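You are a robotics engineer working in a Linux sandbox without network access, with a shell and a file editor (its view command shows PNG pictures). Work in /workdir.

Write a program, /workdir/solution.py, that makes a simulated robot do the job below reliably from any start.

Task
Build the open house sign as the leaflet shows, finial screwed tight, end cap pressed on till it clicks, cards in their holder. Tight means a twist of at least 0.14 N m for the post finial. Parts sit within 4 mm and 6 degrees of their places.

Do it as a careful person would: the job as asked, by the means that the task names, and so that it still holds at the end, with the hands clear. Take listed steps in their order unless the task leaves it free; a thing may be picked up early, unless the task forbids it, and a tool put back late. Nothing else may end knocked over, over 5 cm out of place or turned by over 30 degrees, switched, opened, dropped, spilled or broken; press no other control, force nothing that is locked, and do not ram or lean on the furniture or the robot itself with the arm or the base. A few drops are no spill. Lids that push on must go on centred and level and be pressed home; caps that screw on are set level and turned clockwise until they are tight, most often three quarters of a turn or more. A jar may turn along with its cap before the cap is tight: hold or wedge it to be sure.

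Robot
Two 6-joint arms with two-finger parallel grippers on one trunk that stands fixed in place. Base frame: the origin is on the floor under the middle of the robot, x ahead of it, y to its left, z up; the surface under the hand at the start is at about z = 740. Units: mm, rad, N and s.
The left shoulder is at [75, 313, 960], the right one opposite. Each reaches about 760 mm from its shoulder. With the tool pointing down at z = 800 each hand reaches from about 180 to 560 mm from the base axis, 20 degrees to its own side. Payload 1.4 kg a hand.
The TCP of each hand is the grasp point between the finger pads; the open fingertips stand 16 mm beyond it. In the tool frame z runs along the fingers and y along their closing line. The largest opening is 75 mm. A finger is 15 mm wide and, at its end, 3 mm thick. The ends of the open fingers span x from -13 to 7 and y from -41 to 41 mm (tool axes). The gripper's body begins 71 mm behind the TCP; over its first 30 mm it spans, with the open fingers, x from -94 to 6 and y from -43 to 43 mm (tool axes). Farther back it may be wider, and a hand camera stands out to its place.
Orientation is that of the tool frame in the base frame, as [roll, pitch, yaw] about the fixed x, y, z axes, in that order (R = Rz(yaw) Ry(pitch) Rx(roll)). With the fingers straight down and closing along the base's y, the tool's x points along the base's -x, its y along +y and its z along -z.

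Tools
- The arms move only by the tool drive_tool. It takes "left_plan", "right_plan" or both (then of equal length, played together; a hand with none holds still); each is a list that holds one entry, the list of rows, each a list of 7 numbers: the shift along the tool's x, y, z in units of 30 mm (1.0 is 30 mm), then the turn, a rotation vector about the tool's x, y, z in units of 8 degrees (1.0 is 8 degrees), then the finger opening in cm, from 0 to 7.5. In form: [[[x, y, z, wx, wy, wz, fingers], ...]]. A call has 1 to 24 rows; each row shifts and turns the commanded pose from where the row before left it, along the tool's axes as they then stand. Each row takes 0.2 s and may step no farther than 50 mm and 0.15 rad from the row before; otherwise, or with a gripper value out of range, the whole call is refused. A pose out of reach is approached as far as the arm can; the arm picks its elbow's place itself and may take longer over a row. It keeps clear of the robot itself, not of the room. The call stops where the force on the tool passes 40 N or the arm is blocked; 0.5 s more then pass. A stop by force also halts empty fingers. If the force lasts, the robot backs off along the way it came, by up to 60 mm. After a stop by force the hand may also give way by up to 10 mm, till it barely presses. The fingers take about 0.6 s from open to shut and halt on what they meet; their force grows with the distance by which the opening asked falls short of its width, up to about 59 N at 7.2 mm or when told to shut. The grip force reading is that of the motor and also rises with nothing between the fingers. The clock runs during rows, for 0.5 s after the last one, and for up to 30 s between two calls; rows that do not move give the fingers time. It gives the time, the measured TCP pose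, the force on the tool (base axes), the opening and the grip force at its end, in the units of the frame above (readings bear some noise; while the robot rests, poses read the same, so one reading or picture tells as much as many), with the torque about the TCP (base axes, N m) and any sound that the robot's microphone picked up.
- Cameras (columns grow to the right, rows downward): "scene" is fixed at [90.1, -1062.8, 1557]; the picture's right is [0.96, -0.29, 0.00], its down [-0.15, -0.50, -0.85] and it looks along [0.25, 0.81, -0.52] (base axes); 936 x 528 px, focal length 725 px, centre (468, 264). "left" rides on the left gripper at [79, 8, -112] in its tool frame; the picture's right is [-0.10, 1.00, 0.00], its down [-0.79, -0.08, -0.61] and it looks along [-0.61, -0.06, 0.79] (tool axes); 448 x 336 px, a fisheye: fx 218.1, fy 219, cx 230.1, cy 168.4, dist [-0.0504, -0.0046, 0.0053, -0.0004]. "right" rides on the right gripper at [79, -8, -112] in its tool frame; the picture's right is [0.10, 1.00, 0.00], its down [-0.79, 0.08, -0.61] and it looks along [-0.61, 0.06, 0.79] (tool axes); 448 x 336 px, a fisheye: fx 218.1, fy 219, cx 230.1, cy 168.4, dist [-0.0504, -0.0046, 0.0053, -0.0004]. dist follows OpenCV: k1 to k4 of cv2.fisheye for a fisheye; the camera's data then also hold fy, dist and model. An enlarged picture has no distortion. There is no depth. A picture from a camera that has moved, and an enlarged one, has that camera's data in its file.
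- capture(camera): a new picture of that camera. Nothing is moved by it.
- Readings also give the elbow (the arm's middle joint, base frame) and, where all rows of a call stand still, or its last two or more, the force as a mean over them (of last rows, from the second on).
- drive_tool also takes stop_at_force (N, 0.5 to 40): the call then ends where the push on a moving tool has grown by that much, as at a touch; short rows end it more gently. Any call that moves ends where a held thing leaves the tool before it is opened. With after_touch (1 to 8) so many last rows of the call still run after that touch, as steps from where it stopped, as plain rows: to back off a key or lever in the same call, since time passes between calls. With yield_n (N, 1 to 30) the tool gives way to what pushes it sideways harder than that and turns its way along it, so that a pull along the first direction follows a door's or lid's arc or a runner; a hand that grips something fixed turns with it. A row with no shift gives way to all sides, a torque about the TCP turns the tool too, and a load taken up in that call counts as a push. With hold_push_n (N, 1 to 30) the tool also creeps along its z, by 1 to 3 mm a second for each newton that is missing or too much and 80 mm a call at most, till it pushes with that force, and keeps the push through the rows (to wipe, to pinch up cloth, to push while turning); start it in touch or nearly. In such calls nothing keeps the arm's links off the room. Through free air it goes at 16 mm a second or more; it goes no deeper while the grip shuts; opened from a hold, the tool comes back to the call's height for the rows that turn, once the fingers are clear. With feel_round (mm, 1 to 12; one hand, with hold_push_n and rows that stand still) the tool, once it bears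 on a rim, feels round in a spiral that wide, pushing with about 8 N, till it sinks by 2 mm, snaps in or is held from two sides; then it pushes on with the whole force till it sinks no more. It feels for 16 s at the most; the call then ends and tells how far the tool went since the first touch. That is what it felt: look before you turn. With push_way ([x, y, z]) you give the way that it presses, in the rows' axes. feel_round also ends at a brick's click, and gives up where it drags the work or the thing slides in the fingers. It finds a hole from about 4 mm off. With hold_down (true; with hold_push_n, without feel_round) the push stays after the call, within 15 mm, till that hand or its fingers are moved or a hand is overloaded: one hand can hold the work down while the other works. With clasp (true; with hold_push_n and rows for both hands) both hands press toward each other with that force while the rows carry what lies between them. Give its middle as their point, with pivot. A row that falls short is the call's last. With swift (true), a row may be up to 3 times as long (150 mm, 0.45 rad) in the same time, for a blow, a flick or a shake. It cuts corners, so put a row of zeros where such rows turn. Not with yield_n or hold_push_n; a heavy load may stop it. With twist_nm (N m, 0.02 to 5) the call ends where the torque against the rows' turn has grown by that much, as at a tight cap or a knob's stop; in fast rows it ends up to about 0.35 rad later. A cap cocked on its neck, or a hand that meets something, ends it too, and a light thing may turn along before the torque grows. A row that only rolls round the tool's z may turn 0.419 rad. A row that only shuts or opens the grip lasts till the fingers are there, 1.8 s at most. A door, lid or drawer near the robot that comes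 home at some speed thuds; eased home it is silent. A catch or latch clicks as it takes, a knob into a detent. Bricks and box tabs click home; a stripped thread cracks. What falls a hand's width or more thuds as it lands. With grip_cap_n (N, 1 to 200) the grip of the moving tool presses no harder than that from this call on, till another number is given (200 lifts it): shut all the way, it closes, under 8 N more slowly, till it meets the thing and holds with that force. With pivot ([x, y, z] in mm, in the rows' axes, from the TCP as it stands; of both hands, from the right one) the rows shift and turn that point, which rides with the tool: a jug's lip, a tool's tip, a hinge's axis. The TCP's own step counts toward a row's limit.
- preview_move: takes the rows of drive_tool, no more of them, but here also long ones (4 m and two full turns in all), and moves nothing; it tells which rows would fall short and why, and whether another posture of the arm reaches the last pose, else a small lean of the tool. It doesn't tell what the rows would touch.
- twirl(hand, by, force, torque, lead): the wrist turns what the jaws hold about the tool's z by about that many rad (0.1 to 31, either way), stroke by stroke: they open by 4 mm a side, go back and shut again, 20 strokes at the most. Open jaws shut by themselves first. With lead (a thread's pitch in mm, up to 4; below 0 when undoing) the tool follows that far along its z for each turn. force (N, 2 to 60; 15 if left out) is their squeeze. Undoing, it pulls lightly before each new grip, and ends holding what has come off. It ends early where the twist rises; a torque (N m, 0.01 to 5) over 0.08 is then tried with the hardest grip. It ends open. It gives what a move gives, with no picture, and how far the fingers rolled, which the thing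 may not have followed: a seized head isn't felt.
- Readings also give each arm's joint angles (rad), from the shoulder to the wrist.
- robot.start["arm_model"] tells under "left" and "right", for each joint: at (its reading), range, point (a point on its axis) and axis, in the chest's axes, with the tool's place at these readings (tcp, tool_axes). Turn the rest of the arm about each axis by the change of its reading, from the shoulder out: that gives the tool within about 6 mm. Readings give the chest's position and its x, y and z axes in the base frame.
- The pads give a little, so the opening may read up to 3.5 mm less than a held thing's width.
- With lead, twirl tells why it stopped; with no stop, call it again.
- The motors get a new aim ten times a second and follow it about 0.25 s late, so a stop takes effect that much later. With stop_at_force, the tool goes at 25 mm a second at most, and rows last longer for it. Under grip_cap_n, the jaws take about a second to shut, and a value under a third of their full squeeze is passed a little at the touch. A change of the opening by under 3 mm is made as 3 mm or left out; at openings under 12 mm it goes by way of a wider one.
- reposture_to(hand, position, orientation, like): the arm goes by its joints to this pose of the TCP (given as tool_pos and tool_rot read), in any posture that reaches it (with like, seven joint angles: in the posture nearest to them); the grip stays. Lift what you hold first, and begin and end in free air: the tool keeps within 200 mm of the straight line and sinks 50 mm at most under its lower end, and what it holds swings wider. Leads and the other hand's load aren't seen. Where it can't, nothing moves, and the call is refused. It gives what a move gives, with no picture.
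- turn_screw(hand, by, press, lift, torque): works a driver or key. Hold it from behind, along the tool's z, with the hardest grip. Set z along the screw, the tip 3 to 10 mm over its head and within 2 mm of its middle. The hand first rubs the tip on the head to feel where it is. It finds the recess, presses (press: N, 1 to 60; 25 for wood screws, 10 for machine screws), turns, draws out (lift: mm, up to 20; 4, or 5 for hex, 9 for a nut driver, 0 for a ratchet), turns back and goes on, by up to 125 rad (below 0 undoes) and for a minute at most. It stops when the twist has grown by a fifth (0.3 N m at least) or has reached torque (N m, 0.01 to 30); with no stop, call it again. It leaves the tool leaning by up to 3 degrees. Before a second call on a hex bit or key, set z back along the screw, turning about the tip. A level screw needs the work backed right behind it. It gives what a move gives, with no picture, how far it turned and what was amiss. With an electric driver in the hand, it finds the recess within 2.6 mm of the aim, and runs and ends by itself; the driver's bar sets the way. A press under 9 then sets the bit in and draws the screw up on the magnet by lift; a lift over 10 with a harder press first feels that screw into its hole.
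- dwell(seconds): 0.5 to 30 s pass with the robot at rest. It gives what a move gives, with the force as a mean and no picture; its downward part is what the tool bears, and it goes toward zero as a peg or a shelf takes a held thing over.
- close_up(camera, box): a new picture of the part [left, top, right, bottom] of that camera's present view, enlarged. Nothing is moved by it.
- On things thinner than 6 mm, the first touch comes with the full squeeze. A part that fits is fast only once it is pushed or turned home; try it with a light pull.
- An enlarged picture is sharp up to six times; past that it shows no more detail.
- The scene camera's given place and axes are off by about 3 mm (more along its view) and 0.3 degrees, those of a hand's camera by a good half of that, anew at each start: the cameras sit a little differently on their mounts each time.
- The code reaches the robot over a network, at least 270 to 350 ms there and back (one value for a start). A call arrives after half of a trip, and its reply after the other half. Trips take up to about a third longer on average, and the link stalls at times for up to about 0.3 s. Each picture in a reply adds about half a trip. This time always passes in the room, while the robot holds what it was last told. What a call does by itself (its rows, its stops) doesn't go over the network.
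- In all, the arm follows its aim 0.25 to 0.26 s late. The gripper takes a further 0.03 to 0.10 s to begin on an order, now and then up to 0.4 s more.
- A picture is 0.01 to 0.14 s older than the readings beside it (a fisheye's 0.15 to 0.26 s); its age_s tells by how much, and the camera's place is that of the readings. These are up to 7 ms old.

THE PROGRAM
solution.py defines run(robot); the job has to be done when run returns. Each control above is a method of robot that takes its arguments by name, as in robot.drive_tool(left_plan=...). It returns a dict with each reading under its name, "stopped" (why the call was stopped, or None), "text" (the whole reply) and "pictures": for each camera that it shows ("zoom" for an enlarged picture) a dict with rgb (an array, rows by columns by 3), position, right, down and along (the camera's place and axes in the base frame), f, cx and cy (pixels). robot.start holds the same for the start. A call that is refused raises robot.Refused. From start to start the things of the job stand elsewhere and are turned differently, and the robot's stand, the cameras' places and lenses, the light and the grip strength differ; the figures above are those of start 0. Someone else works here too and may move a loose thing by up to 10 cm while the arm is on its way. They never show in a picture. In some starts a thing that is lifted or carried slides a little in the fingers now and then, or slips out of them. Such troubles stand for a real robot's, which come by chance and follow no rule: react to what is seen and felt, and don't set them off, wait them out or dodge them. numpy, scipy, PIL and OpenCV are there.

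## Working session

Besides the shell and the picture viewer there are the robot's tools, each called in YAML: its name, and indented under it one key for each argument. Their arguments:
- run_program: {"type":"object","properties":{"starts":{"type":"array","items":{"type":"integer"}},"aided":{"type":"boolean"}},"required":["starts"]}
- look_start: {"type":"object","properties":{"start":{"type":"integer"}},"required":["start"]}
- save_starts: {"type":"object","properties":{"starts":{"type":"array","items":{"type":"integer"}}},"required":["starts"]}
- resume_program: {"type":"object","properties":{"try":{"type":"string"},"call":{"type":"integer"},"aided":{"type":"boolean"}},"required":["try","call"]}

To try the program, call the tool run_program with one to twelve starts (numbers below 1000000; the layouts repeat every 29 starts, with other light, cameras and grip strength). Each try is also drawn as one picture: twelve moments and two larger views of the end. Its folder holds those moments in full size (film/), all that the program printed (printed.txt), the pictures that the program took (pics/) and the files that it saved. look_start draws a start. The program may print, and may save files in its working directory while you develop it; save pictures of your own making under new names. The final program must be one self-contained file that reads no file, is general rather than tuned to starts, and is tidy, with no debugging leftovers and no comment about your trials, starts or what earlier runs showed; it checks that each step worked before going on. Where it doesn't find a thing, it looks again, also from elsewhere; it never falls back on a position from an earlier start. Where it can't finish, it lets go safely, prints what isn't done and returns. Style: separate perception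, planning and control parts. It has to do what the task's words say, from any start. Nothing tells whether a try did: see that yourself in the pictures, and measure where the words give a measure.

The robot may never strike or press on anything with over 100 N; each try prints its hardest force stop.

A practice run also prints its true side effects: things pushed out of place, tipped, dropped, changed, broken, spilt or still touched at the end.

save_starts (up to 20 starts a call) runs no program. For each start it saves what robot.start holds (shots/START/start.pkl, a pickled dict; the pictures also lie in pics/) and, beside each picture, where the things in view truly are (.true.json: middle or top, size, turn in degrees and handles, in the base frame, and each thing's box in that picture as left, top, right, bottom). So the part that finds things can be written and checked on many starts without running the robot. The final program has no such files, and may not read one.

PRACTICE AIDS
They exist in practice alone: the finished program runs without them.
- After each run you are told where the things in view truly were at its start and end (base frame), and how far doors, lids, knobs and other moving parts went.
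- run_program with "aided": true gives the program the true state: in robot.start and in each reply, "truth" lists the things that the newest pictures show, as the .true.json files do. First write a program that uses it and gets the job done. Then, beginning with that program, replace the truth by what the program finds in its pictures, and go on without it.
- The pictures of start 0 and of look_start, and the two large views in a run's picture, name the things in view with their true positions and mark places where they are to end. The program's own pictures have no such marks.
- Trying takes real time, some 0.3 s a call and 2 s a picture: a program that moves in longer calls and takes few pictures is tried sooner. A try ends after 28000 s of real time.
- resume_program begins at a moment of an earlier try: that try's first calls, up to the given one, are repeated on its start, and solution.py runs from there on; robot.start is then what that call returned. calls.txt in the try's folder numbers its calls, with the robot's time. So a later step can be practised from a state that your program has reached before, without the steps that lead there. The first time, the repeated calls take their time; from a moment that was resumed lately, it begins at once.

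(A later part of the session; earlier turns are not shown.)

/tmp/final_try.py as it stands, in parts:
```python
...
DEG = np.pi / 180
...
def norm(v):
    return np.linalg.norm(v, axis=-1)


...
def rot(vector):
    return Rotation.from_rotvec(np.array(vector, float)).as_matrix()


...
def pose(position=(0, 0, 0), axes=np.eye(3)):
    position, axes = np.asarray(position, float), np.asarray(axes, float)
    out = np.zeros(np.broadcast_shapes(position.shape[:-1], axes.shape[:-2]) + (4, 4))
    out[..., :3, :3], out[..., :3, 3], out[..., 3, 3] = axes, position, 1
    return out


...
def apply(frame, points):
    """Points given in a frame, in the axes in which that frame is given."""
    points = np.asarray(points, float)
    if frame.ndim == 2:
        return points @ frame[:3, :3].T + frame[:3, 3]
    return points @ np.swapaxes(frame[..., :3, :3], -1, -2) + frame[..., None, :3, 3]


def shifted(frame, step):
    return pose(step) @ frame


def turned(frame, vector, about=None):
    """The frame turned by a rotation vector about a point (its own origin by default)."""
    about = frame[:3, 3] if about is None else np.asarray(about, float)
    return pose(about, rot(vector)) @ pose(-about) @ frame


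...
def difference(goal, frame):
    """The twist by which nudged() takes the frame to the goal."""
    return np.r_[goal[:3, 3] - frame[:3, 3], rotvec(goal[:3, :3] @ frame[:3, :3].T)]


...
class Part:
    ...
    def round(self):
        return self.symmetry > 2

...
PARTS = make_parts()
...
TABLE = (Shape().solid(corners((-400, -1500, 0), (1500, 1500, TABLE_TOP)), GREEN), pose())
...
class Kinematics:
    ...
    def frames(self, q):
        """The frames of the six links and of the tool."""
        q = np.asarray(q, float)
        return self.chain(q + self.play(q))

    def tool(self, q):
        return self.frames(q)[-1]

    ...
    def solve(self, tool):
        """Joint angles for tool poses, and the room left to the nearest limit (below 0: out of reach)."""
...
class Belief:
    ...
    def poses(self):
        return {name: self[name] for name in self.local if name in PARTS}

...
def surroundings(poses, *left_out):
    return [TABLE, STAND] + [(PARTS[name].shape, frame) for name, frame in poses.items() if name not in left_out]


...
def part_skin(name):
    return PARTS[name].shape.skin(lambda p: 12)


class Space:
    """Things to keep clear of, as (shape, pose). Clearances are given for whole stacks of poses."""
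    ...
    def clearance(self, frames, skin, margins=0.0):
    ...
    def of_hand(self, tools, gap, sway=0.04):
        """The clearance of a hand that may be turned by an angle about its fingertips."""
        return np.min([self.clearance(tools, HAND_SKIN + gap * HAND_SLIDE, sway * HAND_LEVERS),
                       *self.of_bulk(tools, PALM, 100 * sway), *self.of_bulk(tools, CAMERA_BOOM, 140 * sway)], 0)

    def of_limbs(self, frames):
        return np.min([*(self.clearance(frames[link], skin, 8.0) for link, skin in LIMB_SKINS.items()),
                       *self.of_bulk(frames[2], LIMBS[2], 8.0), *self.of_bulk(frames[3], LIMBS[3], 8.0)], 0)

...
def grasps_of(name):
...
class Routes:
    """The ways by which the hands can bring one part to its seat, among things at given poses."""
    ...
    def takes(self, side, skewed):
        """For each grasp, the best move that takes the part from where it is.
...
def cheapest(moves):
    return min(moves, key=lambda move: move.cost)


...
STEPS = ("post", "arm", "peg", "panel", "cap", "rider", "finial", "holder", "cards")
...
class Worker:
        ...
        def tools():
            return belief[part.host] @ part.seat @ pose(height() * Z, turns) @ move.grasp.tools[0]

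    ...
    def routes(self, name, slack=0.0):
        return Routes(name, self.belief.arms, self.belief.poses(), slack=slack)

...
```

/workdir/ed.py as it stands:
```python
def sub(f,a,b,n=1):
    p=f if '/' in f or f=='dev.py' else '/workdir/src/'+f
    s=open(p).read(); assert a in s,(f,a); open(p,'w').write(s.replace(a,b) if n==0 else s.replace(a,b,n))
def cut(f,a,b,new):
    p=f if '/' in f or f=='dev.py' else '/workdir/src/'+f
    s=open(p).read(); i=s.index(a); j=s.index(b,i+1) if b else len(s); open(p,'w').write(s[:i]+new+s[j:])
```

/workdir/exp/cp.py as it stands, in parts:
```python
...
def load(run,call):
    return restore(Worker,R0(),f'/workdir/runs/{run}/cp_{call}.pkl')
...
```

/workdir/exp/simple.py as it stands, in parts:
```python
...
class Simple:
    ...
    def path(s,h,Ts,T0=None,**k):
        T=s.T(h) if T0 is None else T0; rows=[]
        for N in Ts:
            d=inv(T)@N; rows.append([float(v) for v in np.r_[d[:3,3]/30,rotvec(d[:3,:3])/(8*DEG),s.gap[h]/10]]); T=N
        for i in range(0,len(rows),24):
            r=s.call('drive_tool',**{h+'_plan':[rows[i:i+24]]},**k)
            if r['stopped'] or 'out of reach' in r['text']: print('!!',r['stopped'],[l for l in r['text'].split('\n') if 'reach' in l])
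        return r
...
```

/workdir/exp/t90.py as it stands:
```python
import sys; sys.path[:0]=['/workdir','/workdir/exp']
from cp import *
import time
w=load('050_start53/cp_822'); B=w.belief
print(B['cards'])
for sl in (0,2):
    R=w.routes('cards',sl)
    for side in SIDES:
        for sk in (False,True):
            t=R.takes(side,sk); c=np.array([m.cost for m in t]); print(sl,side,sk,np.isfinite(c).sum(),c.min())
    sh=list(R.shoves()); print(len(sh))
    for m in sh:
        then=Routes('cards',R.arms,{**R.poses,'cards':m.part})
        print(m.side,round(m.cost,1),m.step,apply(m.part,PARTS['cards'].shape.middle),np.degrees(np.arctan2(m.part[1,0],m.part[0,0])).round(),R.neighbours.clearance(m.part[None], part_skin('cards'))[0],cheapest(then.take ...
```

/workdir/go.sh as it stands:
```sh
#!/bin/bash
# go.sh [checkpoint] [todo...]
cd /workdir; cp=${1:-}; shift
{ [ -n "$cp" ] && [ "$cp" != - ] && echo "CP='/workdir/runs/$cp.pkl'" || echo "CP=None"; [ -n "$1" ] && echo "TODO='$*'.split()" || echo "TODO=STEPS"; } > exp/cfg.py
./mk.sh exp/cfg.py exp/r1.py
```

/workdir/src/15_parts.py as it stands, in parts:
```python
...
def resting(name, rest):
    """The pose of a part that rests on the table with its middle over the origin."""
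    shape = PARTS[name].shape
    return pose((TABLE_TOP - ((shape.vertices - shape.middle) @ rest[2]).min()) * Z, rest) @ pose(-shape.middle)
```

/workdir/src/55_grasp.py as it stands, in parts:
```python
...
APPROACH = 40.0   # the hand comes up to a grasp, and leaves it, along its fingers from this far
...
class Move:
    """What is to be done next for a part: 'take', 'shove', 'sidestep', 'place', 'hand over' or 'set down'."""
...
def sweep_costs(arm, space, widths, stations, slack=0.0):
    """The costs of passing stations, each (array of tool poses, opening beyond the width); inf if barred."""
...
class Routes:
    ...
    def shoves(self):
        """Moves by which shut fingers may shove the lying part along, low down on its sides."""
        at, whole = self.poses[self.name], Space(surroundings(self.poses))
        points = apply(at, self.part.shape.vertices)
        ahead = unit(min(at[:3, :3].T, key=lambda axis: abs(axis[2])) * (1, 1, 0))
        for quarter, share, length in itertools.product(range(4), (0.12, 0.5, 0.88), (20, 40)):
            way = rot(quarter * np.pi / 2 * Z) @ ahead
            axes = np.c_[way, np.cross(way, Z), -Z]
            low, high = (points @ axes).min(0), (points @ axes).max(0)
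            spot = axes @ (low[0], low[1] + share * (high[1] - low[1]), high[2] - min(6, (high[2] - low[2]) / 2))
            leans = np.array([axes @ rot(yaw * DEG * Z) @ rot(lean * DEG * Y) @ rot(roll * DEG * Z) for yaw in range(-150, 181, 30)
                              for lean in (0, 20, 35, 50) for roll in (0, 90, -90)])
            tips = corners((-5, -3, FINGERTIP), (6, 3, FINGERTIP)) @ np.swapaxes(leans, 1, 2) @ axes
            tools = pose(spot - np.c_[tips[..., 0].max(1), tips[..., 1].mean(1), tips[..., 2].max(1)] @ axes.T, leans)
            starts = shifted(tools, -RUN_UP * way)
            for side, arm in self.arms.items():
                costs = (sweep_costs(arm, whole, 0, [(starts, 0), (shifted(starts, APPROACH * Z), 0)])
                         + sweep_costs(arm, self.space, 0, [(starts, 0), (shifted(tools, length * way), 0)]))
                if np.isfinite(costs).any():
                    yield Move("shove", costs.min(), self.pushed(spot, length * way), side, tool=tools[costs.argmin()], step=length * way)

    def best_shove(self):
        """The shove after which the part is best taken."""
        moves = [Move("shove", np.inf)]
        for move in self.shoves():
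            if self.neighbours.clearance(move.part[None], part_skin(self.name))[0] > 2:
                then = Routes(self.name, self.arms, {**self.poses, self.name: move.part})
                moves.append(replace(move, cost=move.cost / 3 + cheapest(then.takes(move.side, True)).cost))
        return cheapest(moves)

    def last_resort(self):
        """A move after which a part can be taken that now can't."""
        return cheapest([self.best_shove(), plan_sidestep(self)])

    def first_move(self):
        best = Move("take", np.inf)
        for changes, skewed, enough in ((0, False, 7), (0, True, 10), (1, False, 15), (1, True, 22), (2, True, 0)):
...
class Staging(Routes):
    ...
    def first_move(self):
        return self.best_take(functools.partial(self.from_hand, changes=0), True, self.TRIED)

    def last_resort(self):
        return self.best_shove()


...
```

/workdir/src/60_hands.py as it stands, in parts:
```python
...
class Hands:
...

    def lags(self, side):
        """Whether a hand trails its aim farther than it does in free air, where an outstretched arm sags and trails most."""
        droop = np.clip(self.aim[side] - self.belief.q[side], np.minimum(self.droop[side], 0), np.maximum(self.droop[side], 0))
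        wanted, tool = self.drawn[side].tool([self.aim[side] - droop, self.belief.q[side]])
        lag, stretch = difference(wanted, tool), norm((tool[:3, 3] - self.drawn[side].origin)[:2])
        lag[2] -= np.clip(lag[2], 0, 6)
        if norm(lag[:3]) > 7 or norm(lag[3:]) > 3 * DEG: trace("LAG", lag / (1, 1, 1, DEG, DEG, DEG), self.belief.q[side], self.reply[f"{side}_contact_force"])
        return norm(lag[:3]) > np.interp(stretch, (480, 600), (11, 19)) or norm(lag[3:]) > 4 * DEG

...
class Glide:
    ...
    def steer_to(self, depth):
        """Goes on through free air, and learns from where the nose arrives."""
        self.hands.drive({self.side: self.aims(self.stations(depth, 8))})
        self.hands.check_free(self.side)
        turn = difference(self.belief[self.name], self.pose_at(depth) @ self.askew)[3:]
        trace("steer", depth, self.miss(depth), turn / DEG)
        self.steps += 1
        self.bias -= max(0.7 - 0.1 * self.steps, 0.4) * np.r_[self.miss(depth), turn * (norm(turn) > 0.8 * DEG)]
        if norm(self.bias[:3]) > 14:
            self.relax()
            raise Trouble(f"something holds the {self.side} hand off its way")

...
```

```bash
cd /workdir && sed -i "s#load('050_start53/cp_822')#load('050_start53',822)#" exp/t90.py && python3 exp/t90.py
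```

```text
[[ -1.    -0.     0.05 655.62]
 [  0.05  -0.     1.   185.89]
 [ -0.     1.     0.   746.37]
 [  0.     0.     0.     1.  ]]
0 left False 0 inf
0 left True 0 inf
0 right False 0 inf
0 right True 0 inf
24
left 2.8 [ 1.01 19.97  0.  ] [662.96 221.65 746.4 ] 162.0 25.0 inf
left 2.9 [ 2.03 39.95  0.  ] [666.8  229.84 746.4 ] 146.0 25.0 inf
left 3.4 [ 1.01 19.97  0.  ] [657.93 231.33 746.4 ] 177.0 25.0 inf
left 4.0 [ 2.03 39.95  0.  ] [658.94 251.3  746.4 ] 177.0 25.0 inf
left 4.2 [ 1.01 19.97  0.  ] [651.94 222.21 746.4 ] -168.0 25.0 inf
left 4.7 [ 2.03 39.95  0.  ] [648.95 230.74 746.4 ] -152.0 25.0 inf
left 6.1 [-19.97   1.01   0.  ] [640.04 217.8  746.4 ] 170.0 25.0 inf
left 6.1 [-39.95   2.03   0.  ] [624.76 225.   746.4 ] 161.0 25.0 inf
left 7.0 [-19.97   1.01   0.  ] [636.94 212.37 746.4 ] 177.0 25.0 inf
left 7.0 [-39.95   2.03   0.  ] [616.96 213.38 746.4 ] 177.0 22.017440795898438 inf
left 6.4 [-19.97   1.01   0.  ] [639.48 206.66 746.4 ] -176.0 25.0 inf
left 6.4 [-39.95   2.03   0.  ] [623.54 201.04 746.4 ] -166.0 25.0 inf
left 1.0 [ -1.01 -19.97   0.  ] [650.87 201.06 746.4 ] 162.0 25.0 inf
left 1.0 [ -2.03 -39.95   0.  ] [647.03 192.87 746.4 ] 146.0 25.0 inf
left 0.8 [ -1.01 -19.97   0.  ] [655.9  191.38 746.4 ] 177.0 25.0 inf
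left 0.8 [ -2.03 -39.95   0.  ] [654.89 171.41 746.4 ] 177.0 25.0 inf
left 0.7 [ -1.01 -19.97   0.  ] [661.88 200.5  746.4 ] -168.0 25.0 inf
left 0.7 [ -2.03 -39.95   0.  ] [664.88 191.97 746.4 ] -152.0 25.0 inf
left 0.7 [19.97 -1.01  0.  ] [673.78 204.91 746.4 ] 170.0 25.0 inf
left 0.7 [39.95 -2.03  0.  ] [689.07 197.72 746.4 ] 161.0 25.0 inf
left 0.7 [19.97 -1.01  0.  ] [676.89 210.34 746.4 ] 177.0 25.0 inf
left 0.7 [39.95 -2.03  0.  ] [696.86 209.33 746.4 ] 177.0 25.0 inf
left 0.7 [19.97 -1.01  0.  ] [674.35 216.06 746.4 ] -176.0 25.0 inf
left 0.8 [39.95 -2.03  0.  ] [690.28 221.67 746.4 ] -166.0 25.0 inf
2 left False 0 inf
2 left True 0 inf
2 right False 0 inf
2 right True 0 inf
24
left 2.8 [ 1.01 19.97  0.  ] [662.96 221.65 746.4 ] 162.0 25.0 inf
left 2.9 [ 2.03 39.95  0.  ] [666.8  229.84 746.4 ] 146.0 25.0 inf
left 3.4 [ 1.01 19.97  0.  ] [657.93 231.33 746.4 ] 177.0 25.0 inf
left 4.0 [ 2.03 39.95  0.  ] [658.94 251.3  746.4 ] 177.0 25.0 inf
left 4.2 [ 1.01 19.97  0.  ] [651.94 222.21 746.4 ] -168.0 25.0 inf
left 4.7 [ 2.03 39.95  0.  ] [648.95 230.74 746.4 ] -152.0 25.0 inf
left 6.1 [-19.97   1.01   0.  ] [640.04 217.8  746.4 ] 170.0 25.0 inf
left 6.1 [-39.95   2.03   0.  ] [624.76 225.   746.4 ] 161.0 25.0 inf
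left 7.0 [-19.97   1.01   0.  ] [636.94 212.37 746.4 ] 177.0 25.0 inf
left 7.0 [-39.95   2.03   0.  ] [616.96 213.38 746.4 ] 177.0 22.017440795898438 inf
left 6.4 [-19.97   1.01   0.  ] [639.48 206.66 746.4 ] -176.0 25.0 inf
left 6.4 [-39.95   2.03   0.  ] [623.54 201.04 746.4 ] -166.0 25.0 inf
left 1.0 [ -1.01 -19.97   0.  ] [650.87 201.06 746.4 ] 162.0 25.0 inf
left 1.0 [ -2.03 -39.95   0.  ] [647.03 192.87 746.4 ] 146.0 25.0 inf
left 0.8 [ -1.01 -19.97   0.  ] [655.9  191.38 746.4 ] 177.0 25.0 inf
left 0.8 [ -2.03 -39.95   0.  ] [654.89 171.41 746.4 ] 177.0 25.0 inf
left 0.7 [ -1.01 -19.97   0.  ] [661.88 200.5  746.4 ] -168.0 25.0 inf
left 0.7 [ -2.03 -39.95   0.  ] [664.88 191.97 746.4 ] -152.0 25.0 inf
left 0.7 [19.97 -1.01  0.  ] [673.78 204.91 746.4 ] 170.0 25.0 inf
left 0.7 [39.95 -2.03  0.  ] [689.07 197.72 746.4 ] 161.0 25.0 inf
left 0.7 [19.97 -1.01  0.  ] [676.89 210.34 746.4 ] 177.0 25.0 inf
left 0.7 [39.95 -2.03  0.  ] [696.86 209.33 746.4 ] 177.0 25.0 inf
left 0.7 [19.97 -1.01  0.  ] [674.35 216.06 746.4 ] -176.0 25.0 inf
left 0.8 [39.95 -2.03  0.  ] [690.28 221.67 746.4 ] -166.0 25.0 inf
```

```bash
cd /workdir && cat > exp/t90.py <<'EOF'
import sys; sys.path[:0]=['/workdir','/workdir/exp']
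from cp import *
import time
w=load('050_start53',822); B=w.belief
P=B.poses()
g=grasps_of('cards'); print(len(g),np.unique(g.widths,return_counts=True))
g=g[g.widths>40]
T=(P['cards']@PARTS['cards'].turns)[:,None]@g.tools; T=T.reshape(-1,4,4)
arm=B.arms['left']; q,room=arm.solve(T)
tab=Space([TABLE]).of_hand(T,65); sp=Space(surroundings(P,'cards')); oth=sp.of_hand(T,65); li=sp.of_limbs(arm.frames(q))
for k in np.argsort(-tab)[:24]: print(T[k,:3,2],T[k,:3,0],T[k,:3,3],'tab %.1f room %.2f all %.1f limbs %.1f'%(tab[k],room[k],oth[k],li[k]))
for dx in (0,-60,-120,-200):
  for yaw in (0,30,60,90):
    at=shifted(turned(P['cards'],yaw*DEG*Z,apply(P['cards'],PARTS['cards'].shape.middle)),np.array([dx,0,0.]))
    Q={k:v for k,v in P.items() if k!='rack'}
    R=Routes('cards',B.arms,{**Q,'cards':at})
    print(dx,yaw,[ (np.isfinite(c).sum(),round(c.min(),1)) for sk in (False,True) for c in [np.array([m.cost for m in R.takes('left',sk)])]])
EOF
python3 exp/t90.py
```

```text
1359 (array([13, 51]), array([954, 405]))
[ 0.  0. -1.] [ 1.   -0.05  0.  ] [681.87 210.08 755.43] tab -0.8 room -0.96 all -0.8 limbs 25.0
[ 0.  0. -1.] [ 1.   -0.05  0.  ] [681.87 210.08 755.43] tab -0.8 room -0.96 all -0.8 limbs 25.0
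[ 0.  0. -1.] [-1.    0.05 -0.  ] [681.87 210.08 755.43] tab -0.9 room -1.16 all -0.9 limbs 25.0
[ 0.  0. -1.] [-1.    0.05 -0.  ] [681.87 210.08 755.43] tab -0.9 room -1.16 all -0.9 limbs 25.0
[ 0.  0. -1.] [ 1.   -0.05  0.  ] [631.93 212.61 755.37] tab -0.9 room -0.96 all -0.9 limbs 25.0
[ 0.  0. -1.] [ 1.   -0.05  0.  ] [631.93 212.61 755.37] tab -0.9 room -0.96 all -0.9 limbs 25.0
[ 0.  0. -1.] [-1.    0.05 -0.  ] [631.93 212.61 755.37] tab -0.9 room -0.69 all -0.9 limbs 25.0
[ 0.  0. -1.] [-1.    0.05 -0.  ] [631.93 212.61 755.37] tab -0.9 room -0.69 all -0.9 limbs 25.0
[-0.17  0.01 -0.99] [-0.98  0.05  0.17] [683.43 210.   755.3 ] tab -1.6 room -1.58 all -1.6 limbs 25.0
[-0.17  0.01 -0.99] [-0.98  0.05  0.17] [683.43 210.   755.3 ] tab -1.6 room -1.58 all -1.6 limbs 25.0
[ 0.17 -0.01 -0.98] [ 0.98 -0.05  0.17] [680.31 210.16 755.29] tab -1.6 room -0.96 all -1.6 limbs 25.0
[ 0.17 -0.01 -0.98] [ 0.98 -0.05  0.17] [680.31 210.16 755.29] tab -1.6 room -0.96 all -1.6 limbs 25.0
[-0.17  0.01 -0.99] [-0.98  0.05  0.17] [633.49 212.53 755.23] tab -1.6 room -1.08 all -1.6 limbs 25.0
[-0.17  0.01 -0.99] [-0.98  0.05  0.17] [633.49 212.53 755.23] tab -1.6 room -1.08 all -1.6 limbs 25.0
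[ 0.17 -0.01 -0.98] [ 0.98 -0.05  0.17] [630.37 212.69 755.23] tab -1.6 room -0.95 all -1.6 limbs 25.0
[ 0.17 -0.01 -0.98] [ 0.98 -0.05  0.17] [630.37 212.69 755.23] tab -1.6 room -0.95 all -1.6 limbs 25.0
[-0.17  0.01 -0.99] [ 0.98 -0.05 -0.17] [683.43 210.   755.3 ] tab -1.8 room -0.97 all -1.8 limbs 25.0
[-0.17  0.01 -0.99] [ 0.98 -0.05 -0.17] [683.43 210.   755.3 ] tab -1.8 room -0.97 all -1.8 limbs 25.0
[ 0.17 -0.01 -0.98] [-0.98  0.05 -0.17] [680.31 210.16 755.29] tab -1.8 room -0.75 all -1.8 limbs 25.0
[ 0.17 -0.01 -0.98] [-0.98  0.05 -0.17] [680.31 210.16 755.29] tab -1.8 room -0.75 all -1.8 limbs 25.0
[-0.17  0.01 -0.99] [ 0.98 -0.05 -0.17] [633.49 212.53 755.23] tab -1.8 room -0.96 all -1.8 limbs 25.0
[-0.17  0.01 -0.99] [ 0.98 -0.05 -0.17] [633.49 212.53 755.23] tab -1.8 room -0.96 all -1.8 limbs 25.0
[ 0.17 -0.01 -0.98] [-0.98  0.05 -0.17] [630.37 212.69 755.23] tab -1.9 room -0.32 all -1.9 limbs 25.0
[ 0.17 -0.01 -0.98] [-0.98  0.05 -0.17] [630.37 212.69 755.23] tab -1.9 room -0.32 all -1.9 limbs 25.0
0 0 [(np.int64(0), np.float64(inf)), (np.int64(0), np.float64(inf))]
0 30 [(np.int64(0), np.float64(inf)), (np.int64(0), np.float64(inf))]
0 60 [(np.int64(0), np.float64(inf)), (np.int64(0), np.float64(inf))]
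0 90 [(np.int64(0), np.float64(inf)), (np.int64(0), np.float64(inf))]
-60 0 [(np.int64(0), np.float64(inf)), (np.int64(0), np.float64(inf))]
-60 30 [(np.int64(0), np.float64(inf)), (np.int64(0), np.float64(inf))]
-60 60 [(np.int64(0), np.float64(inf)), (np.int64(0), np.float64(inf))]
-60 90 [(np.int64(0), np.float64(inf)), (np.int64(0), np.float64(inf))]
-120 0 [(np.int64(0), np.float64(inf)), (np.int64(0), np.float64(inf))]
-120 30 [(np.int64(0), np.float64(inf)), (np.int64(0), np.float64(inf))]
-120 60 [(np.int64(0), np.float64(inf)), (np.int64(0), np.float64(inf))]
-120 90 [(np.int64(0), np.float64(inf)), (np.int64(0), np.float64(inf))]
-200 0 [(np.int64(0), np.float64(inf)), (np.int64(0), np.float64(inf))]
-200 30 [(np.int64(0), np.float64(inf)), (np.int64(0), np.float64(inf))]
-200 60 [(np.int64(0), np.float64(inf)), (np.int64(0), np.float64(inf))]
-200 90 [(np.int64(0), np.float64(inf)), (np.int64(0), np.float64(inf))]
```

```bash
cd /workdir && sed -n 1,162p src/15_parts.py; grep -E " gap [0-9.]+ 51" runs/*/trace.txt | head
```

```text
# ======================================================================================
# Models: the parts of the sign
# ======================================================================================
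# A part's frame is as in the finished sign: x along the sign's arm, z up.

TABLE_TOP = 740.0
TABLE_FRONT, TABLE_END = 280.0, 540.0  # how far the table reaches in front of the base, and to either side
UPRIGHT, ON_SIDE, ON_END, INVERTED = np.eye(3), rot(X * np.pi / 2), rot(-Y * np.pi / 2), rot(X * np.pi)


@dataclass
class Part:
    """A part's looks, where it may be pinched, and how it joins its host."""

    shape: Shape
    paint: int                 # the colour by which it is found
    symmetry: int              # turns about z that leave it the same
    rests: tuple = (UPRIGHT,)  # ways to stand or lie, the usual one first
    pinches: tuple = ()        # (middle, closing line, width, cost)
    host: str = None
    seat: np.ndarray = None    # its pose in the host's frame
    way: np.ndarray = None     # the way in, in the host's frame
    travel: float = 0.0        # from the first touch to the seat
    noses: tuple = ((0, 0, 0),)  # the points of the part that enter, one after the other
    corner: tuple = None       # from the nose to a corner, if it is to enter corner first
    inset: tuple = (3.5,) * 3  # that corner is set this far inside the mouth
    hollow: bool = False       # the nose goes round its host, not into it
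    steady: tuple = (0,)       # the costs of setting it down in the first of these ways
    bite: float = 4.0          # this deep in a mouth, it is surely in
    spare: float = 0.0         # it may be let go this far short of the seat
    lift: float = 0.0          # on its way in it rides this far above the seat
    yaws: tuple = (0, 360)     # the range of degrees by which it may be turned in its usual rest
    footing: float = 0.0       # it first stands in the rack, this far above the table

    @property
    def round(self):
        return self.symmetry > 2

    @property
    def turns(self):
        return pose(axes=rot(np.arange(self.symmetry)[:, None] * Z * 2 * np.pi / self.symmetry))


def make_parts():
    base = Shape().block((-130, -65, 0), (130, 65, 22), BROWN, 3, [((-109.7, -52.7, 17), (-10.3, -25.3, 22))])
    base.block((-108, 2, 18), (-62, 48, 56), WHITE, 3, [((-99.3, 10.7, 18), (-70.7, 39.3, 56))])
    base.sticker((5, -49, 22.5), (115, -31, 22.5), LABEL, Z)
    bench = Shape().solid(corners((-900, 440, 0), (900, 500, 900)), ANY).solid(corners((565, -190, 0), (900, 440, 165)), ANY)
    rack = Shape().block((-80, -65, 0), (80, 65, 18), TAN, 1, [((-70.4, -53.2, 4), (21.3, -38.3, 18))])
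    rack.hole((57.5, -30, 18), Z, 4.5)
    leaflet = Shape().wedge([(x, y, z) for x in (-210, 210) for y, z in ((-97, 1), (-95, 0), (50, 265), (52, 264))], WHITE)
    leaflet.solid(np.array([(side * x, y, z) for side in (-1, 1) for x, y, z in ((208, -94, 0), (190, 45, 240), (190, 96, 0))], float), ANY)
    post = Shape().block((-14, -14, 0), (14, 14, 200), WHITE, 1.5, [((-14, -8.25, 150.2), (14, 8.25, 172.5))])
    post.rod(pose(), [(2.9, 200), (2.9, 210), (2, 211)], BRASS)
    arm = Shape().block((-56, -8, -28), (186, 8, 0), WHITE, 1, [((43, -2.85, -8), (130, 2.85, 0)),
                                                               ((-56, -8, -28), (0, 8, -22))])
    arm.hole((-39.5, 0, 0), Z, 4.1).rod(pose((186, 0, -14), ON_END.T), [(5, 0), (5, 8.6), (3.6, 10)], BRASS)
    arm.line(np.array([-56.0, -8, -22]), np.array([-56.0, 8, -22]), -X, -Z, 1)
    for side in (-Y, Y):
        arm.line(8 * side + (-56, 0, -22), 8 * side + (0, 0, -22), side, -Z, 1)
    arm.edges = arm.edges[arm.distance(arm.edges[:, :3]) < 0.5]
    peg = Shape().rod(pose(), [(2.7, 0), (3.85, 1.3), (3.85, 26)], BRASS).rod(pose(), [(8, 26), (8, 38), (6, 40)], BRASS)
    panel = Shape().block((-65, -2.5, 0), (65, 2.5, 79), TEAL, 0.5)
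    for x in (-52, 52):
        panel.block((x - 5, -12.3, 85.7), (x + 5, 12.3, 122.7), BRASS, 1, [((x - 5, -9.15, 88.8), (x + 5, 9.15, 119.7))])
        panel.solid(corners((x - 4, -2.5, 79), (x + 4, 2.5, 85.7)), BRASS)
    cap = Shape().rod(pose(), [(15, 0), (15, 11.5)], BLACK).dome((0, 0, 11.5), (15, 15, 7.5), BLACK)
    cap.edges = cap.edges[cap.edges[:, 2] < 1]
    rider = Shape().block((-42, -2.5, 0), (42, 2.5, 32), RED, 1)
    finial = Shape().rod(pose(), [(16, 0), (16, 11)], WHITE, 0.3).dome((0, 0, 27), (15, 15, 15), WHITE)
    finial.hole((0, 0, 0), -Z, 3.3)
    holder = Shape().block((-49, -13, 0), (49, 13, 28), TAN, 1, [((-45.5, -7.5, 4), (45.5, 7.5, 28))])
    cards = Shape().block((-44.5, -6.5, 0), (44.5, 6.5, 51), WHITE, 1)
    return {
        "base": Part(base, BROWN, 1),
        "bench": Part(bench, ANY, 1),  # the wall behind the table and the counter beside it, from where the base first lies
        "rack": Part(rack, TAN, 1),
        "leaflet": Part(leaflet, ANY, 1, yaws=(-180, -45)),
        "post": Part(post, WHITE, 2, (ON_END, ON_SIDE),
                     [((0, 0, z), line, 28, abs(z - 90) / 20) for z in (25, 80, 100, 120, 140, 185) for line in (X, Y)]
                     + [((0, 0, 160), Y, 28, 3.5)],
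                     "base", pose((-85, 25, 12)), -Z, 44, corner=(14, 14, 0)),
        "arm": Part(arm, WHITE, 1, (UPRIGHT, ON_SIDE, ON_SIDE.T, INVERTED),
                    [((x, 0, -14), line, width, abs(x - 55) / 30) for x in (20, 45, 70, 95, 120, 145, 170)
                     for line, width in ((Y, 16), (Z, 28))],
                    "post", pose((14, 0, 172.3)), -X, 56, [(-56, 0, -11)], (0, 8, 11)),
        "peg": Part(peg, BRASS, 24, (UPRIGHT, rot(X * 81 * DEG), INVERTED),
                    [((x, 0, 33 + abs(x) / 2), Y, 16, abs(x) / 2) for x in (-2, 0, 2)] + [((0, 0, 8), Y, 7.7, 1)],
                    "arm", pose((-39.5, 0, -26)), -Z, 26, steady=(5, 0), spare=10),
        "panel": Part(panel, TEAL, 1, (UPRIGHT, rot(X * 83.5 * DEG), rot(-X * 83.5 * DEG)),
                      [((x, 0, z), Y, width, cost) for x in (-52, 52)
                       for z, width, cost in ((106, 24.6, 0), (68, 5, 0.6), (40, 5, 1.5), (15, 5, 2.5))]
                      + [((x, y, 104.2), Z, 37, 12) for x in (-52, 52) for y in (-11.5, 11.5)]
                      + [((x, 0, 106), X, 10, 0.5) for x in (-52, 52)] + [((0, 0, 67), Y, 5, 0)],
                      "arm", pose((86.5, 0, -119.7)), -X, 156.5, [(-57, 0, 104.2), (47, 0, 104.2)], (0, 8, 14),
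                      hollow=True, steady=(), lift=1.4, yaws=(-200, -20), footing=4),
        "cap": Part(cap, BLACK, 24, (UPRIGHT, ON_SIDE, INVERTED), [((0, 0, 8), Y, 30, 0), ((0, 0, 10), Y, 30, 0.2)],
                    "arm", pose((186, 0, -14), ON_END.T), -X, 10, bite=-1),
        "rider": Part(rider, RED, 1, (UPRIGHT, ON_SIDE, ON_SIDE.T, INVERTED),
                      [((x, 0, 22), Y, 5, abs(x) / 60) for x in (-32, -16, 0, 16, 32)]
                      + [((x, y, 16), Z, 32, 2) for x in (-25, 25) for y in (-4, 4)],
                      "arm", pose((86.5, 0, -8)), -Z, 8, corner=(42, 2.5, 0), inset=(0, 2.5, 0),
                      steady=(4,), yaws=(-200, -20), footing=8),
        "finial": Part(finial, WHITE, 24, (rot(X * 93 * DEG), UPRIGHT), [((0, 0, 9), Y, 32, 0), ((0, 0, 28), Y, 30, 2)],
                       "post", pose((0, 0, 200)), -Z, 11, steady=(1, 0), bite=1.2),
        "holder": Part(holder, TAN, 2, (UPRIGHT, ON_SIDE, INVERTED),
                       [((x, 0, 16), Y, 26, abs(x) / 60) for x in (-36, -18, 0, 18, 36)]
                       + [((x, 0, 14), Z, 28, 1) for x in (-36, 0, 36)]
                       + [((x, y, 28), Y, 5.5, 12) for x in (-20, 20) for y in (-10.25, 10.25)],
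                       "base", pose((-60, -39, 17)), -Z, 5, corner=(49, 13, 0), bite=2.5),
        "cards": Part(cards, WHITE, 2, (UPRIGHT, ON_SIDE),
                      [((x, 0, 38), Y, 13, abs(x) / 60) for x in (-32, -16, 0, 16, 32)]
                      + [((x, 0, 25.5), Z, 51, 6) for x in (-25, 25)],
                      "holder", pose((0, 0, 4)), -Z, 24, corner=(44.5, 6.5, 0)),
    }


PARTS = make_parts()
# How far each part may shift and turn in its seat, in its own axes.
PLAY = {"post": spread(0.2, 0.6), "arm": spread((1, 0.2, 0.2), 0.6), "peg": spread(0.2, 1),
        "panel": spread((2.5, 2, 0.2), (1.2, 0.2, 0.6)), "cap": spread(0.1, 0.3), "rider": spread((1, 0.2, 0.2), (3, 0.3, 0.3)),
        "finial": spread(0.1, 0.3), "holder": spread(0.4, 0.4), "cards": spread(0.6, (2, 0.3, 0.7))}
# Patches with print or an opening, which tell apart poses that have the same outline.
MARKS = {"post": [((x, -12, 146), (x, 12, 177)) for x in (-14, 14)],
         "arm": [((45, -6, 0), (128, 6, 0)), ((-47, -6, 0), (-32, 6, 0))],
         "rider": [((-35, y, 20), (35, y, 27.5)) for y in (-2.5, 2.5)],
         "holder": [((-43, -11, 28), (43, 11, 28))],
         "cards": [((-38, y, 29), (38, y, 46)) for y in (-6.5, 6.5)],
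         "cap": []}
RACK_SLOTS = {"panel": pose((0, 41.5, 4)), "rider": pose((-26, 0, 8))}
TABLE = (Shape().solid(corners((-400, -1500, 0), (1500, 1500, TABLE_TOP)), GREEN), pose())


def is_same_place(name, one, other, mm, degrees):
    """Whether two poses of a part are alike at its middle, but for turns that leave it the same."""
    middle = pose(PARTS[name].shape.middle)
    return any(alike(one @ turn @ middle, other @ middle, mm, degrees) for turn in PARTS[name].turns)


def twins_of(name):
    """The motions that leave a part's bulk where it is, whatever becomes of its details."""
    part = PARTS[name]
    bulk = np.vstack(list(itertools.compress(part.shape.hulls, np.equal(part.shape.paints, part.paint))))
    size, middle = np.ptp(bulk, axis=0), (bulk.min(0) + bulk.max(0)) / 2
    return [turned(pose(), turn.as_rotvec(), middle) for turn in Rotation.create_group("C2" if part.round else "O", "X")
            if np.abs(np.abs(turn.apply(size)) - size).max() < 3]


def cocked_poses(name):
    """Poses, in its host's frame, of a part that has tipped over to one side just after its first touch."""
    part = PARTS[name]
    at = shifted(part.seat, (3 - part.travel) * part.way)
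    tilts = min(14 / part.shape.radius, 25 * DEG) * circle(4) @ rot(swing(Z, part.way)).T
    return np.array([turned(at, tilt, apply(at, part.noses[0])) for tilt in tilts])


def resting(name, rest):
    """The pose of a part that rests on the table with its middle over the origin."""
    shape = PARTS[name].shape
    return pose((TABLE_TOP - ((shape.vertices - shape.middle) @ rest[2]).min()) * Z, rest) @ pose(-shape.middle)


runs/048_start27/trace.txt:1160 3029s gap 50.7 51
```

```bash
cd /workdir && cat > /tmp/e.py <<'EOF'
from ed import sub
sub('src/15_parts.py','''[((x, 0, 25.5), Z, 51, 6) for x in (-25, 25)]''','''[((x, y, 25.5), Z, 51, 6) for x in (-25, 25) for y in (-3.5, 3.5)]''')
sub('src/60_hands.py','''    def lags(self, side):
        """Whether a hand trails its aim farther than it does in free air, where an outstretched arm sags and trails most."""
''','''    def leeway(self, side):
        """How far a hand may trail its aim in free air; an outstretched arm sags and trails most."""
        stretch = norm((self.belief[side][:3, 3] - self.drawn[side].origin)[:2])
        return np.interp(stretch, (480, 600), (11, 19))

    def lags(self, side):
''')
sub('src/60_hands.py','''        wanted, tool = self.drawn[side].tool([self.aim[side] - droop, self.belief.q[side]])
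        lag, stretch = difference(wanted, tool), norm((tool[:3, 3] - self.drawn[side].origin)[:2])
''','''        lag = difference(*self.drawn[side].tool([self.aim[side] - droop, self.belief.q[side]]))
''')
sub('src/60_hands.py','''norm(lag[:3]) > np.interp(stretch, (480, 600), (11, 19)) or''','''norm(lag[:3]) > self.leeway(side) or''')
sub('src/60_hands.py','''if norm(self.bias[:3]) > 14:''','''if norm(self.bias[:3]) > 1.35 * self.hands.leeway(self.side):''')
EOF
PYTHONPATH=/workdir python3 /tmp/e.py; ./go.sh -; cat > exp/t91.py <<'EOF'
import sys; sys.path[:0]=['/workdir','/workdir/exp']
from cp import *
w=load('050_start53',822); B=w.belief
P=B.poses(); arm=B.arms['left']
for name in STEPS:
  for r,rest in enumerate(PARTS[name].rests):
    row=[]
    for d in (300,450,520,580,640):
        s=''
        for yaw in (0,30,60,90,120,150):
            at=pose((75+d,313,0),rot(yaw*DEG*Z))@resting(name,rest)
            for sl in (0,2):
                c=cheapest(Routes(name,B.arms,{name:at},slack=sl).takes('left',True)).cost
                if np.isfinite(c): break
            s+='.' if not np.isfinite(c) else 's' if sl else '#'
        row.append(s)
    print(name,r,*row,flush=True)
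EOF
time python3 exp/t91.py
```

```text
post 0 ###### ###### ###### ###### ###.##
post 1 ###### ###### ###### ###### .#####
arm 0 ###### ###### ###### ###### ###s##
arm 1 ###### ###### ###### s##s## sss.ss
arm 2 ###### ###### ###### s##s## sss.ss
arm 3 ###### ###### ###### ###### ###s##
peg 0 ###### ###### ###### ###### ######
peg 1 ###### ###### ###### s##### ..###s
peg 2 ###### ###### ###### ###### ######
panel 0 ###### ###### ###### ###### ######
panel 1 ###### ###### ###### ###### ###.##
panel 2 ###### ###### ###### ###### ######
cap 0 ###### ###### ###### ###### ######
cap 1 ###### ###### ###### ###### .s####
cap 2 ###### ###### ###### ###### ######
rider 0 ###### ###### ###.## ###.## ##...#
rider 1 ssssss ssssss ssssss .sss.s ......
rider 2 ssssss ssssss ssssss .sss.s ......
rider 3 ###### ###### ###.## ###.## ##...#
finial 0 ###### ###### ###### ###### .#####
finial 1 ###### ###### ###### ###### ######
holder 0 ###### ###### ###### ###### ######
holder 1 ###### ###### ###### ###### ###.##
holder 2 ###### ###### ###### ###### ###.##
cards 0 ###### ###### ###### ###### ######
cards 1 ###### ###### ###### ###### ##s.s#
real	3m50.887s
user	5m45.045s
sys	0m4.972s
```

```bash
cd /workdir && cat > /tmp/e.py <<'EOF'
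from ed import sub,cut
cut('src/55_grasp.py','    def best_shove(self):','    def last_resort(self):','''    def best_shove(self):
        """The shove after which the part is best taken; failing that, the one that brings a far part nearest."""
        def stretch(side, at):
            return norm((apply(at, self.part.shape.middle) - self.arms[side].origin)[:2])

        moves = [Move("shove", np.inf)]
        for move in self.shoves():
            if self.neighbours.clearance(move.part[None], part_skin(self.name))[0] > 2:
                then = Routes(self.name, self.arms, {**self.poses, self.name: move.part}, slack=self.slack)
                far, gain = stretch(move.side, move.part), stretch(move.side, self.poses[self.name]) - stretch(move.side, move.part)
                onward = min(cheapest(then.takes(move.side, True)).cost, 80 - gain if far > 480 and gain > 10 else np.inf)
                moves.append(replace(move, cost=move.cost / 3 + onward))
        return cheapest(moves)

''')
sub('src/55_grasp.py','''                costs = (sweep_costs(arm, whole, 0, [(starts, 0), (shifted(starts, APPROACH * Z), 0)])
                         + sweep_costs(arm, self.space, 0, [(starts, 0), (shifted(tools, length * way), 0)]))''','''                costs = (sweep_costs(arm, whole, 0, [(starts, 0), (shifted(starts, APPROACH * Z), 0)])
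                         + sweep_costs(arm, self.space, 0, [(starts, 0), (shifted(tools, length * way), 0)]))''')
EOF
PYTHONPATH=/workdir python3 /tmp/e.py; ./go.sh -; cat > exp/t92.py <<'EOF'
import sys; sys.path[:0]=['/workdir','/workdir/exp']
from cp import *
import time
w=load('050_start53',822); B=w.belief
P=B.poses(); arm=B.arms['left']
t=time.time(); m=w.routes('cards').first_move(); print(m.kind,m.cost,m.side,m.gap,(m.part@m.grasp.tools[0])[:3],time.time()-t)
for name,r in (('rider',1),('cards',1),('peg',1)):
  for yaw in (0,50,90):
    at=pose((75+650,313,0),rot(yaw*DEG*Z))@resting(name,PARTS[name].rests[r])
    for k in range(5):
        R=Routes(name,B.arms,{name:at},slack=2)
        c=cheapest(R.takes('left',True)).cost
        if np.isfinite(c): print(name,yaw,'take',c); break
        m=R.best_shove(); print(name,yaw,'shove',m.cost,m.step)
        if not np.isfinite(m.cost): break
        at=m.part
EOF
time python3 exp/t92.py
```

```text
take 27.951504070052188 left 65.0 [[ -0.86   0.05   0.5  627.44]
 [  0.04   1.    -0.02 212.84]
 [ -0.5    0.    -0.87 757.66]] 11.197034358978271
rider 0 shove 43.305034505346924 [-40.   0.   0.]
rider 0 shove 16.910953707328993 [-40.   0.   0.]
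rider 0 take 14.794397283709824
rider 50 shove 51.698843785572166 [-25.71 -30.64   0.  ]
rider 50 shove 10.920611125785681 [-32.24 -23.68   0.  ]
rider 50 take 9.02482971860187
rider 90 shove 42.28692938360937 [-40.   0.   0.]
rider 90 shove 15.387607733540284 [-40.   0.   0.]
rider 90 take 13.589502588207191
cards 0 take 2.151822633087547
cards 50 take 12.78674760142997
cards 90 shove 19.249601812054046 [40. -0.  0.]
cards 90 take 18.690455894900893
peg 0 shove 5.581010947576739 [-40.   0.   0.]
peg 0 take 1.2446460664751395
peg 50 shove 6.23174470548123 [-25.71 -30.64   0.  ]
peg 50 take 5.394003458099602
peg 90 take 6.872263152560787
real	1m2.010s
user	1m50.171s
sys	0m2.202s
```

```bash
cd /workdir && cat ms.sh; W=330 ./ms.sh 050
```

```text
#!/bin/bash
# ms.sh prefix: one line per try with its troubles
for d in $(ls -dv /workdir/runs/$1*); do echo "${d##*/} $(tail -1 $d/trace.txt | cut -d' ' -f2) $(grep -c PLACED $d/trace.txt) $(grep -E 'END|TROUBLE' $d/trace.txt | cut -d' ' -f3- | sed -E 's/TROUBLE (the )?//; s/no way is found to bring the (.*) to its place/NOWAY \1/; s/a move was stopped.*(left the tool).*/DROP/; s/a move was stopped.*(limit).*/FORCE/' | uniq -c | sed -E 's/^ *1 //; s/^ *//' | tr '\n' '|' | cut -c1-${W:-230})"; done
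050_start31 3261s 11 DROP|END undone [] true po+0.4 ar+0.2 pa+0.1 ri+1.9z929|
050_start32 2604s 12 post isn't where it should lie|END undone [] true po+1.0 ar+1.0 pa+0.8 ri+2.5z929|
050_start44 2381s 9 cap isn't where it should lie|END undone [] true po+1.0 ar+1.0 pa-1.2 ri-0.5z929|
050_start47 3085s 12 2 DROP|END undone [] true po+1.6 ar+1.3 pa-0.9 ri+0.5z929|
050_start48 3210s 10 arm isn't where it should lie|fingers shut to 21 mm on the peg|END undone [] true po+0.6 ar+1.1 pa-1.9 ri+1.9z929|
050_start53 2513s 9 DROP|6 NOWAY cards|END undone ['cards'] true po+1.0 ar+0.0 pa+0.8 ri-0.5z929|
050_start55 2632s 10 END undone [] true po+1.0 ar+1.0 pa-2.2 ri+1.5z929|
050_start71 3914s 12 DROP|rider has slid in the hand|rider isn't where it should lie|12 something holds the right hand off its way|END undone ['cards'] true po+1.1 ar-0.9 pa-0.2 ri+1.5z929|
050_start72 2672s 9 panel has turned too far in the hand|cap isn't where it should lie|END undone [] true po+1.0 ar+1.0 pa-1.2 ri+1.5z929|
050_start75 2862s 11 DROP|cap isn't where it should lie|DROP|END undone [] true po+1.0 ar+1.0 pa+0.8 ri+1.5z929|
050_start79 3180s 10 right hand can't reach that far|END undone [] true po+0.5 ar+1.0 pa-1.8 ri+1.0z929|
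050_start81 2781s 12 cap isn't where it should lie|END undone [] true po+1.0 ar+1.0 pa+0.8 ri+0.5z929|
```

```bash
cd /workdir && for s in 72 75 81 44 32 48; do echo == $s; grep -B5 -A14 "isn't where it should lie" runs/050_start$s/trace.txt | grep -E "fit#[0-9]+ (cap|post|arm) |FIND|TROUBLE" | cut -d' ' -f1,3- | head -5 | cut -c1-110; done; grep -A40 "isn't where it should lie" runs/050_start{72,75,81,44,32,48}/trace.txt | grep FIND | cut -c1-120
```

```text
== 72
447 fit#165 cap n172 f1 w2 moved 0.5mm 0.0deg
447 fit#166 cap n172 f1 w2 moved 0.5mm 0.0deg
447 TROUBLE the cap isn't where it should lie
455 fit#168 arm n302 f76 w43 moved 0.1mm 0.1deg
== 75
450 fit#174 cap n125 f4 w3 moved 0.3mm 0.0deg
450 fit#175 cap n125 f4 w3 moved 0.3mm 0.0deg
450 TROUBLE the cap isn't where it should lie
459 fit#177 arm n383 f70 w33 moved 0.0mm 0.0deg
== 81
404 fit#190 cap n175 f1 w2 moved 0.5mm 0.1deg
404 fit#191 cap n175 f1 w2 moved 0.5mm 0.1deg
404 TROUBLE the cap isn't where it should lie
412 fit#193 arm n269 f68 w33 moved 0.1mm 0.1deg
== 44
358 fit#129 cap n171 f0 w1 moved 0.2mm 0.0deg
358 fit#130 cap n171 f0 w1 moved 0.2mm 0.0deg
358 TROUBLE the cap isn't where it should lie
365 fit#132 arm n241 f64 w33 moved 0.2mm 0.5deg
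== 32
49 fit#41 post n293 f3 w2 moved 0.9mm 0.2deg
49 fit#42 post n293 f3 w2 moved 0.9mm 0.2deg
49 TROUBLE the post isn't where it should lie
== 48
104 fit#66 arm n143 f17 w7 moved 21.5mm 0.6deg
104 fit#67 arm n195 f6 w6 moved 0.7mm 0.2deg
104 TROUBLE the arm isn't where it should lie
120 fit#76 arm n161 f8 w5 moved 3.1mm 1.4deg
121 fit#77 arm n93 f66 w38 p100 moved 0.0mm 0.0deg
runs/050_start72/trace.txt-480 1293s FIND cap 0 0.67 off 2mm 5deg
runs/050_start75/trace.txt-487 1231s FIND cards 0 0.37 off 6mm 1deg
runs/050_start75/trace.txt-497 1249s FIND cap 0 0.59 off 3mm 6deg
runs/050_start81/trace.txt-437 1208s FIND cap 0 0.63 off 3mm 7deg
runs/050_start44/trace.txt-392 1067s FIND cap 0 0.7 off 6mm 2deg
runs/050_start32/trace.txt-78 339s FIND post 0 0.69 off 4mm 1deg
runs/050_start48/trace.txt-124 888s FIND arm 0 0.62 off 2mm 1deg
runs/050_start48/trace.txt-133 902s FIND finial 0 0.43 off 2mm 3deg
```

```bash
cd /workdir && grep -B14 -A3 "shut to 21" runs/050_start48/trace.txt | cut -d' ' -f1,3- | cut -c1-130; grep -B12 -A2 "can't reach" runs/050_start79/trace.txt | cut -d' ' -f1,3- | cut -c1-130; grep -B8 -A2 "too far" runs/050_start72/trace.txt | cut -d' ' -f1,3- | cut -c1-130;  grep -E "MOVE panel" runs/050_start{72,79}/trace.txt
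```

```text
343 released at 10.59 2.36 0.4
349 fit#258 base+++ n753 f55 w50 moved 0.1mm 0.0deg
349 fit#259 peg n118 f54 w46 moved 6.2mm 1.3deg
349 SIGN {'peg': '0.6/4.9'} true po+1.6 ar+2.5
349 checkpoint peg place
349 MOVE peg reseat left 11.2 0.64 4.94 0.85
354 fit#260 base+++ n481 f63 w40 moved 3.8mm 0.3deg
355 steer -30.0 [-0.87  1.04  1.  ] [-0.03 -0.29 -0.09]
356 steer -16 [-1.12  1.69  0.12] [-0.09  0.05 -0.38]
357 steer -6 [ 0.3   0.86 -0.15] [-0.07  0.06 -0.24]
359 fit#261 base+++ n507 f62 w42 moved 2.3mm 0.3deg
360 steer 0 [-0.57 -1.48  0.36] [-0.18  0.05 -0.57]
361 steer 0 [ 0.23 -0.59  0.28] [-0.16  0.05 -0.44]
362 gap 20.8 16.0
362 TROUBLE the fingers shut to 21 mm on the peg
362 WHERE install reseat close_on
362 checkpoint trouble
370 fit#262 base+++ n1092 f66 w59 moved 2.7mm 0.1deg
453 fit#162 panel n193 f72 w37 moved 0.3mm 0.3deg
453 seen 154.62 [ 0.35 -0.11  0.69] [0.89 1.22 0.05]
454 press 162.65 0 1 -> 154.62 [-2.62  1.16  4.38] [-0.8   2.04 -0.37] [-4.3, -5.8, 0.2]
457 fit#163 base+++ n391 f66 w59 moved 2.5mm 0.3deg
457 fit#164 panel n186 f68 w51 moved 1.2mm 0.9deg
457 seen 153.38 [-0.22  0.13  0.89] [ 0.76  1.73 -0.18]
458 press 165.14 0 1 -> 154.57 [-3.64  1.6   3.46] [-0.29  1.36 -0.73] [5.0, -4.6, 5.3]
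461 fit#165 base+++ n398 f66 w52 moved 2.2mm 0.2deg
461 fit#166 panel n183 f66 w38 moved 0.5mm 0.7deg
461 seen 152.72 [-0.29  0.17  0.89] [ 0.85  1.66 -0.38]
462 press 168.17 0 1 -> 155.46 [-3.24  1.52  3.71] [-0.06  1.43 -0.75] [5.9, -4.5, 3.9]
463 released at 4.56 5.86 1.67
464 TROUBLE the right hand can't reach that far
464 WHERE install make_move place seat let_go reach joints_for
464 checkpoint trouble
303 fit#117 base+++ n462 f80 w57 moved 0.7mm 0.1deg
303 fit#118 panel n292 f70 w57 moved 0.3mm 0.1deg
303 checkpoint panel hand over
303 MOVE panel place right 7.29  
305 checkpoint panel lined up
309 fit#119 base+++ n545 f75 w66 moved 0.9mm 0.3deg
309 fit#120 panel n404 f64 w44 moved 0.3mm 0.3deg
309 seen -13.27 [ 1.02  0.11 -3.96] [ 0.07 -0.36  0.04]
309 TROUBLE the panel has turned too far in the hand
309 WHERE install make_move place
309 checkpoint trouble
runs/050_start72/trace.txt:229 882s MOVE panel take left 17.19  
runs/050_start72/trace.txt:243 900s MOVE panel hand over left 15.08  
runs/050_start72/trace.txt:265 941s MOVE panel hand over right 22.16  
runs/050_start72/trace.txt:285 975s MOVE panel hand over left 17.1  
runs/050_start72/trace.txt:303 997s MOVE panel place right 7.29  
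runs/050_start72/trace.txt:331 1054s MOVE panel hand over right 24.68  
runs/050_start72/trace.txt:352 1092s MOVE panel place left 2.54  
runs/050_start79/trace.txt:344 1451s MOVE panel take left 13.65  
runs/050_start79/trace.txt:360 1480s MOVE panel hand over left 11.33  
runs/050_start79/trace.txt:379 1530s MOVE panel place right 2.55  
runs/050_start79/trace.txt:489 1768s MOVE panel reseat right 2.06 4.73 1.26 1.1
runs/050_start79/trace.txt:534 1855s MOVE panel reseat right 2.07 -3.14 0.32 0.27
```

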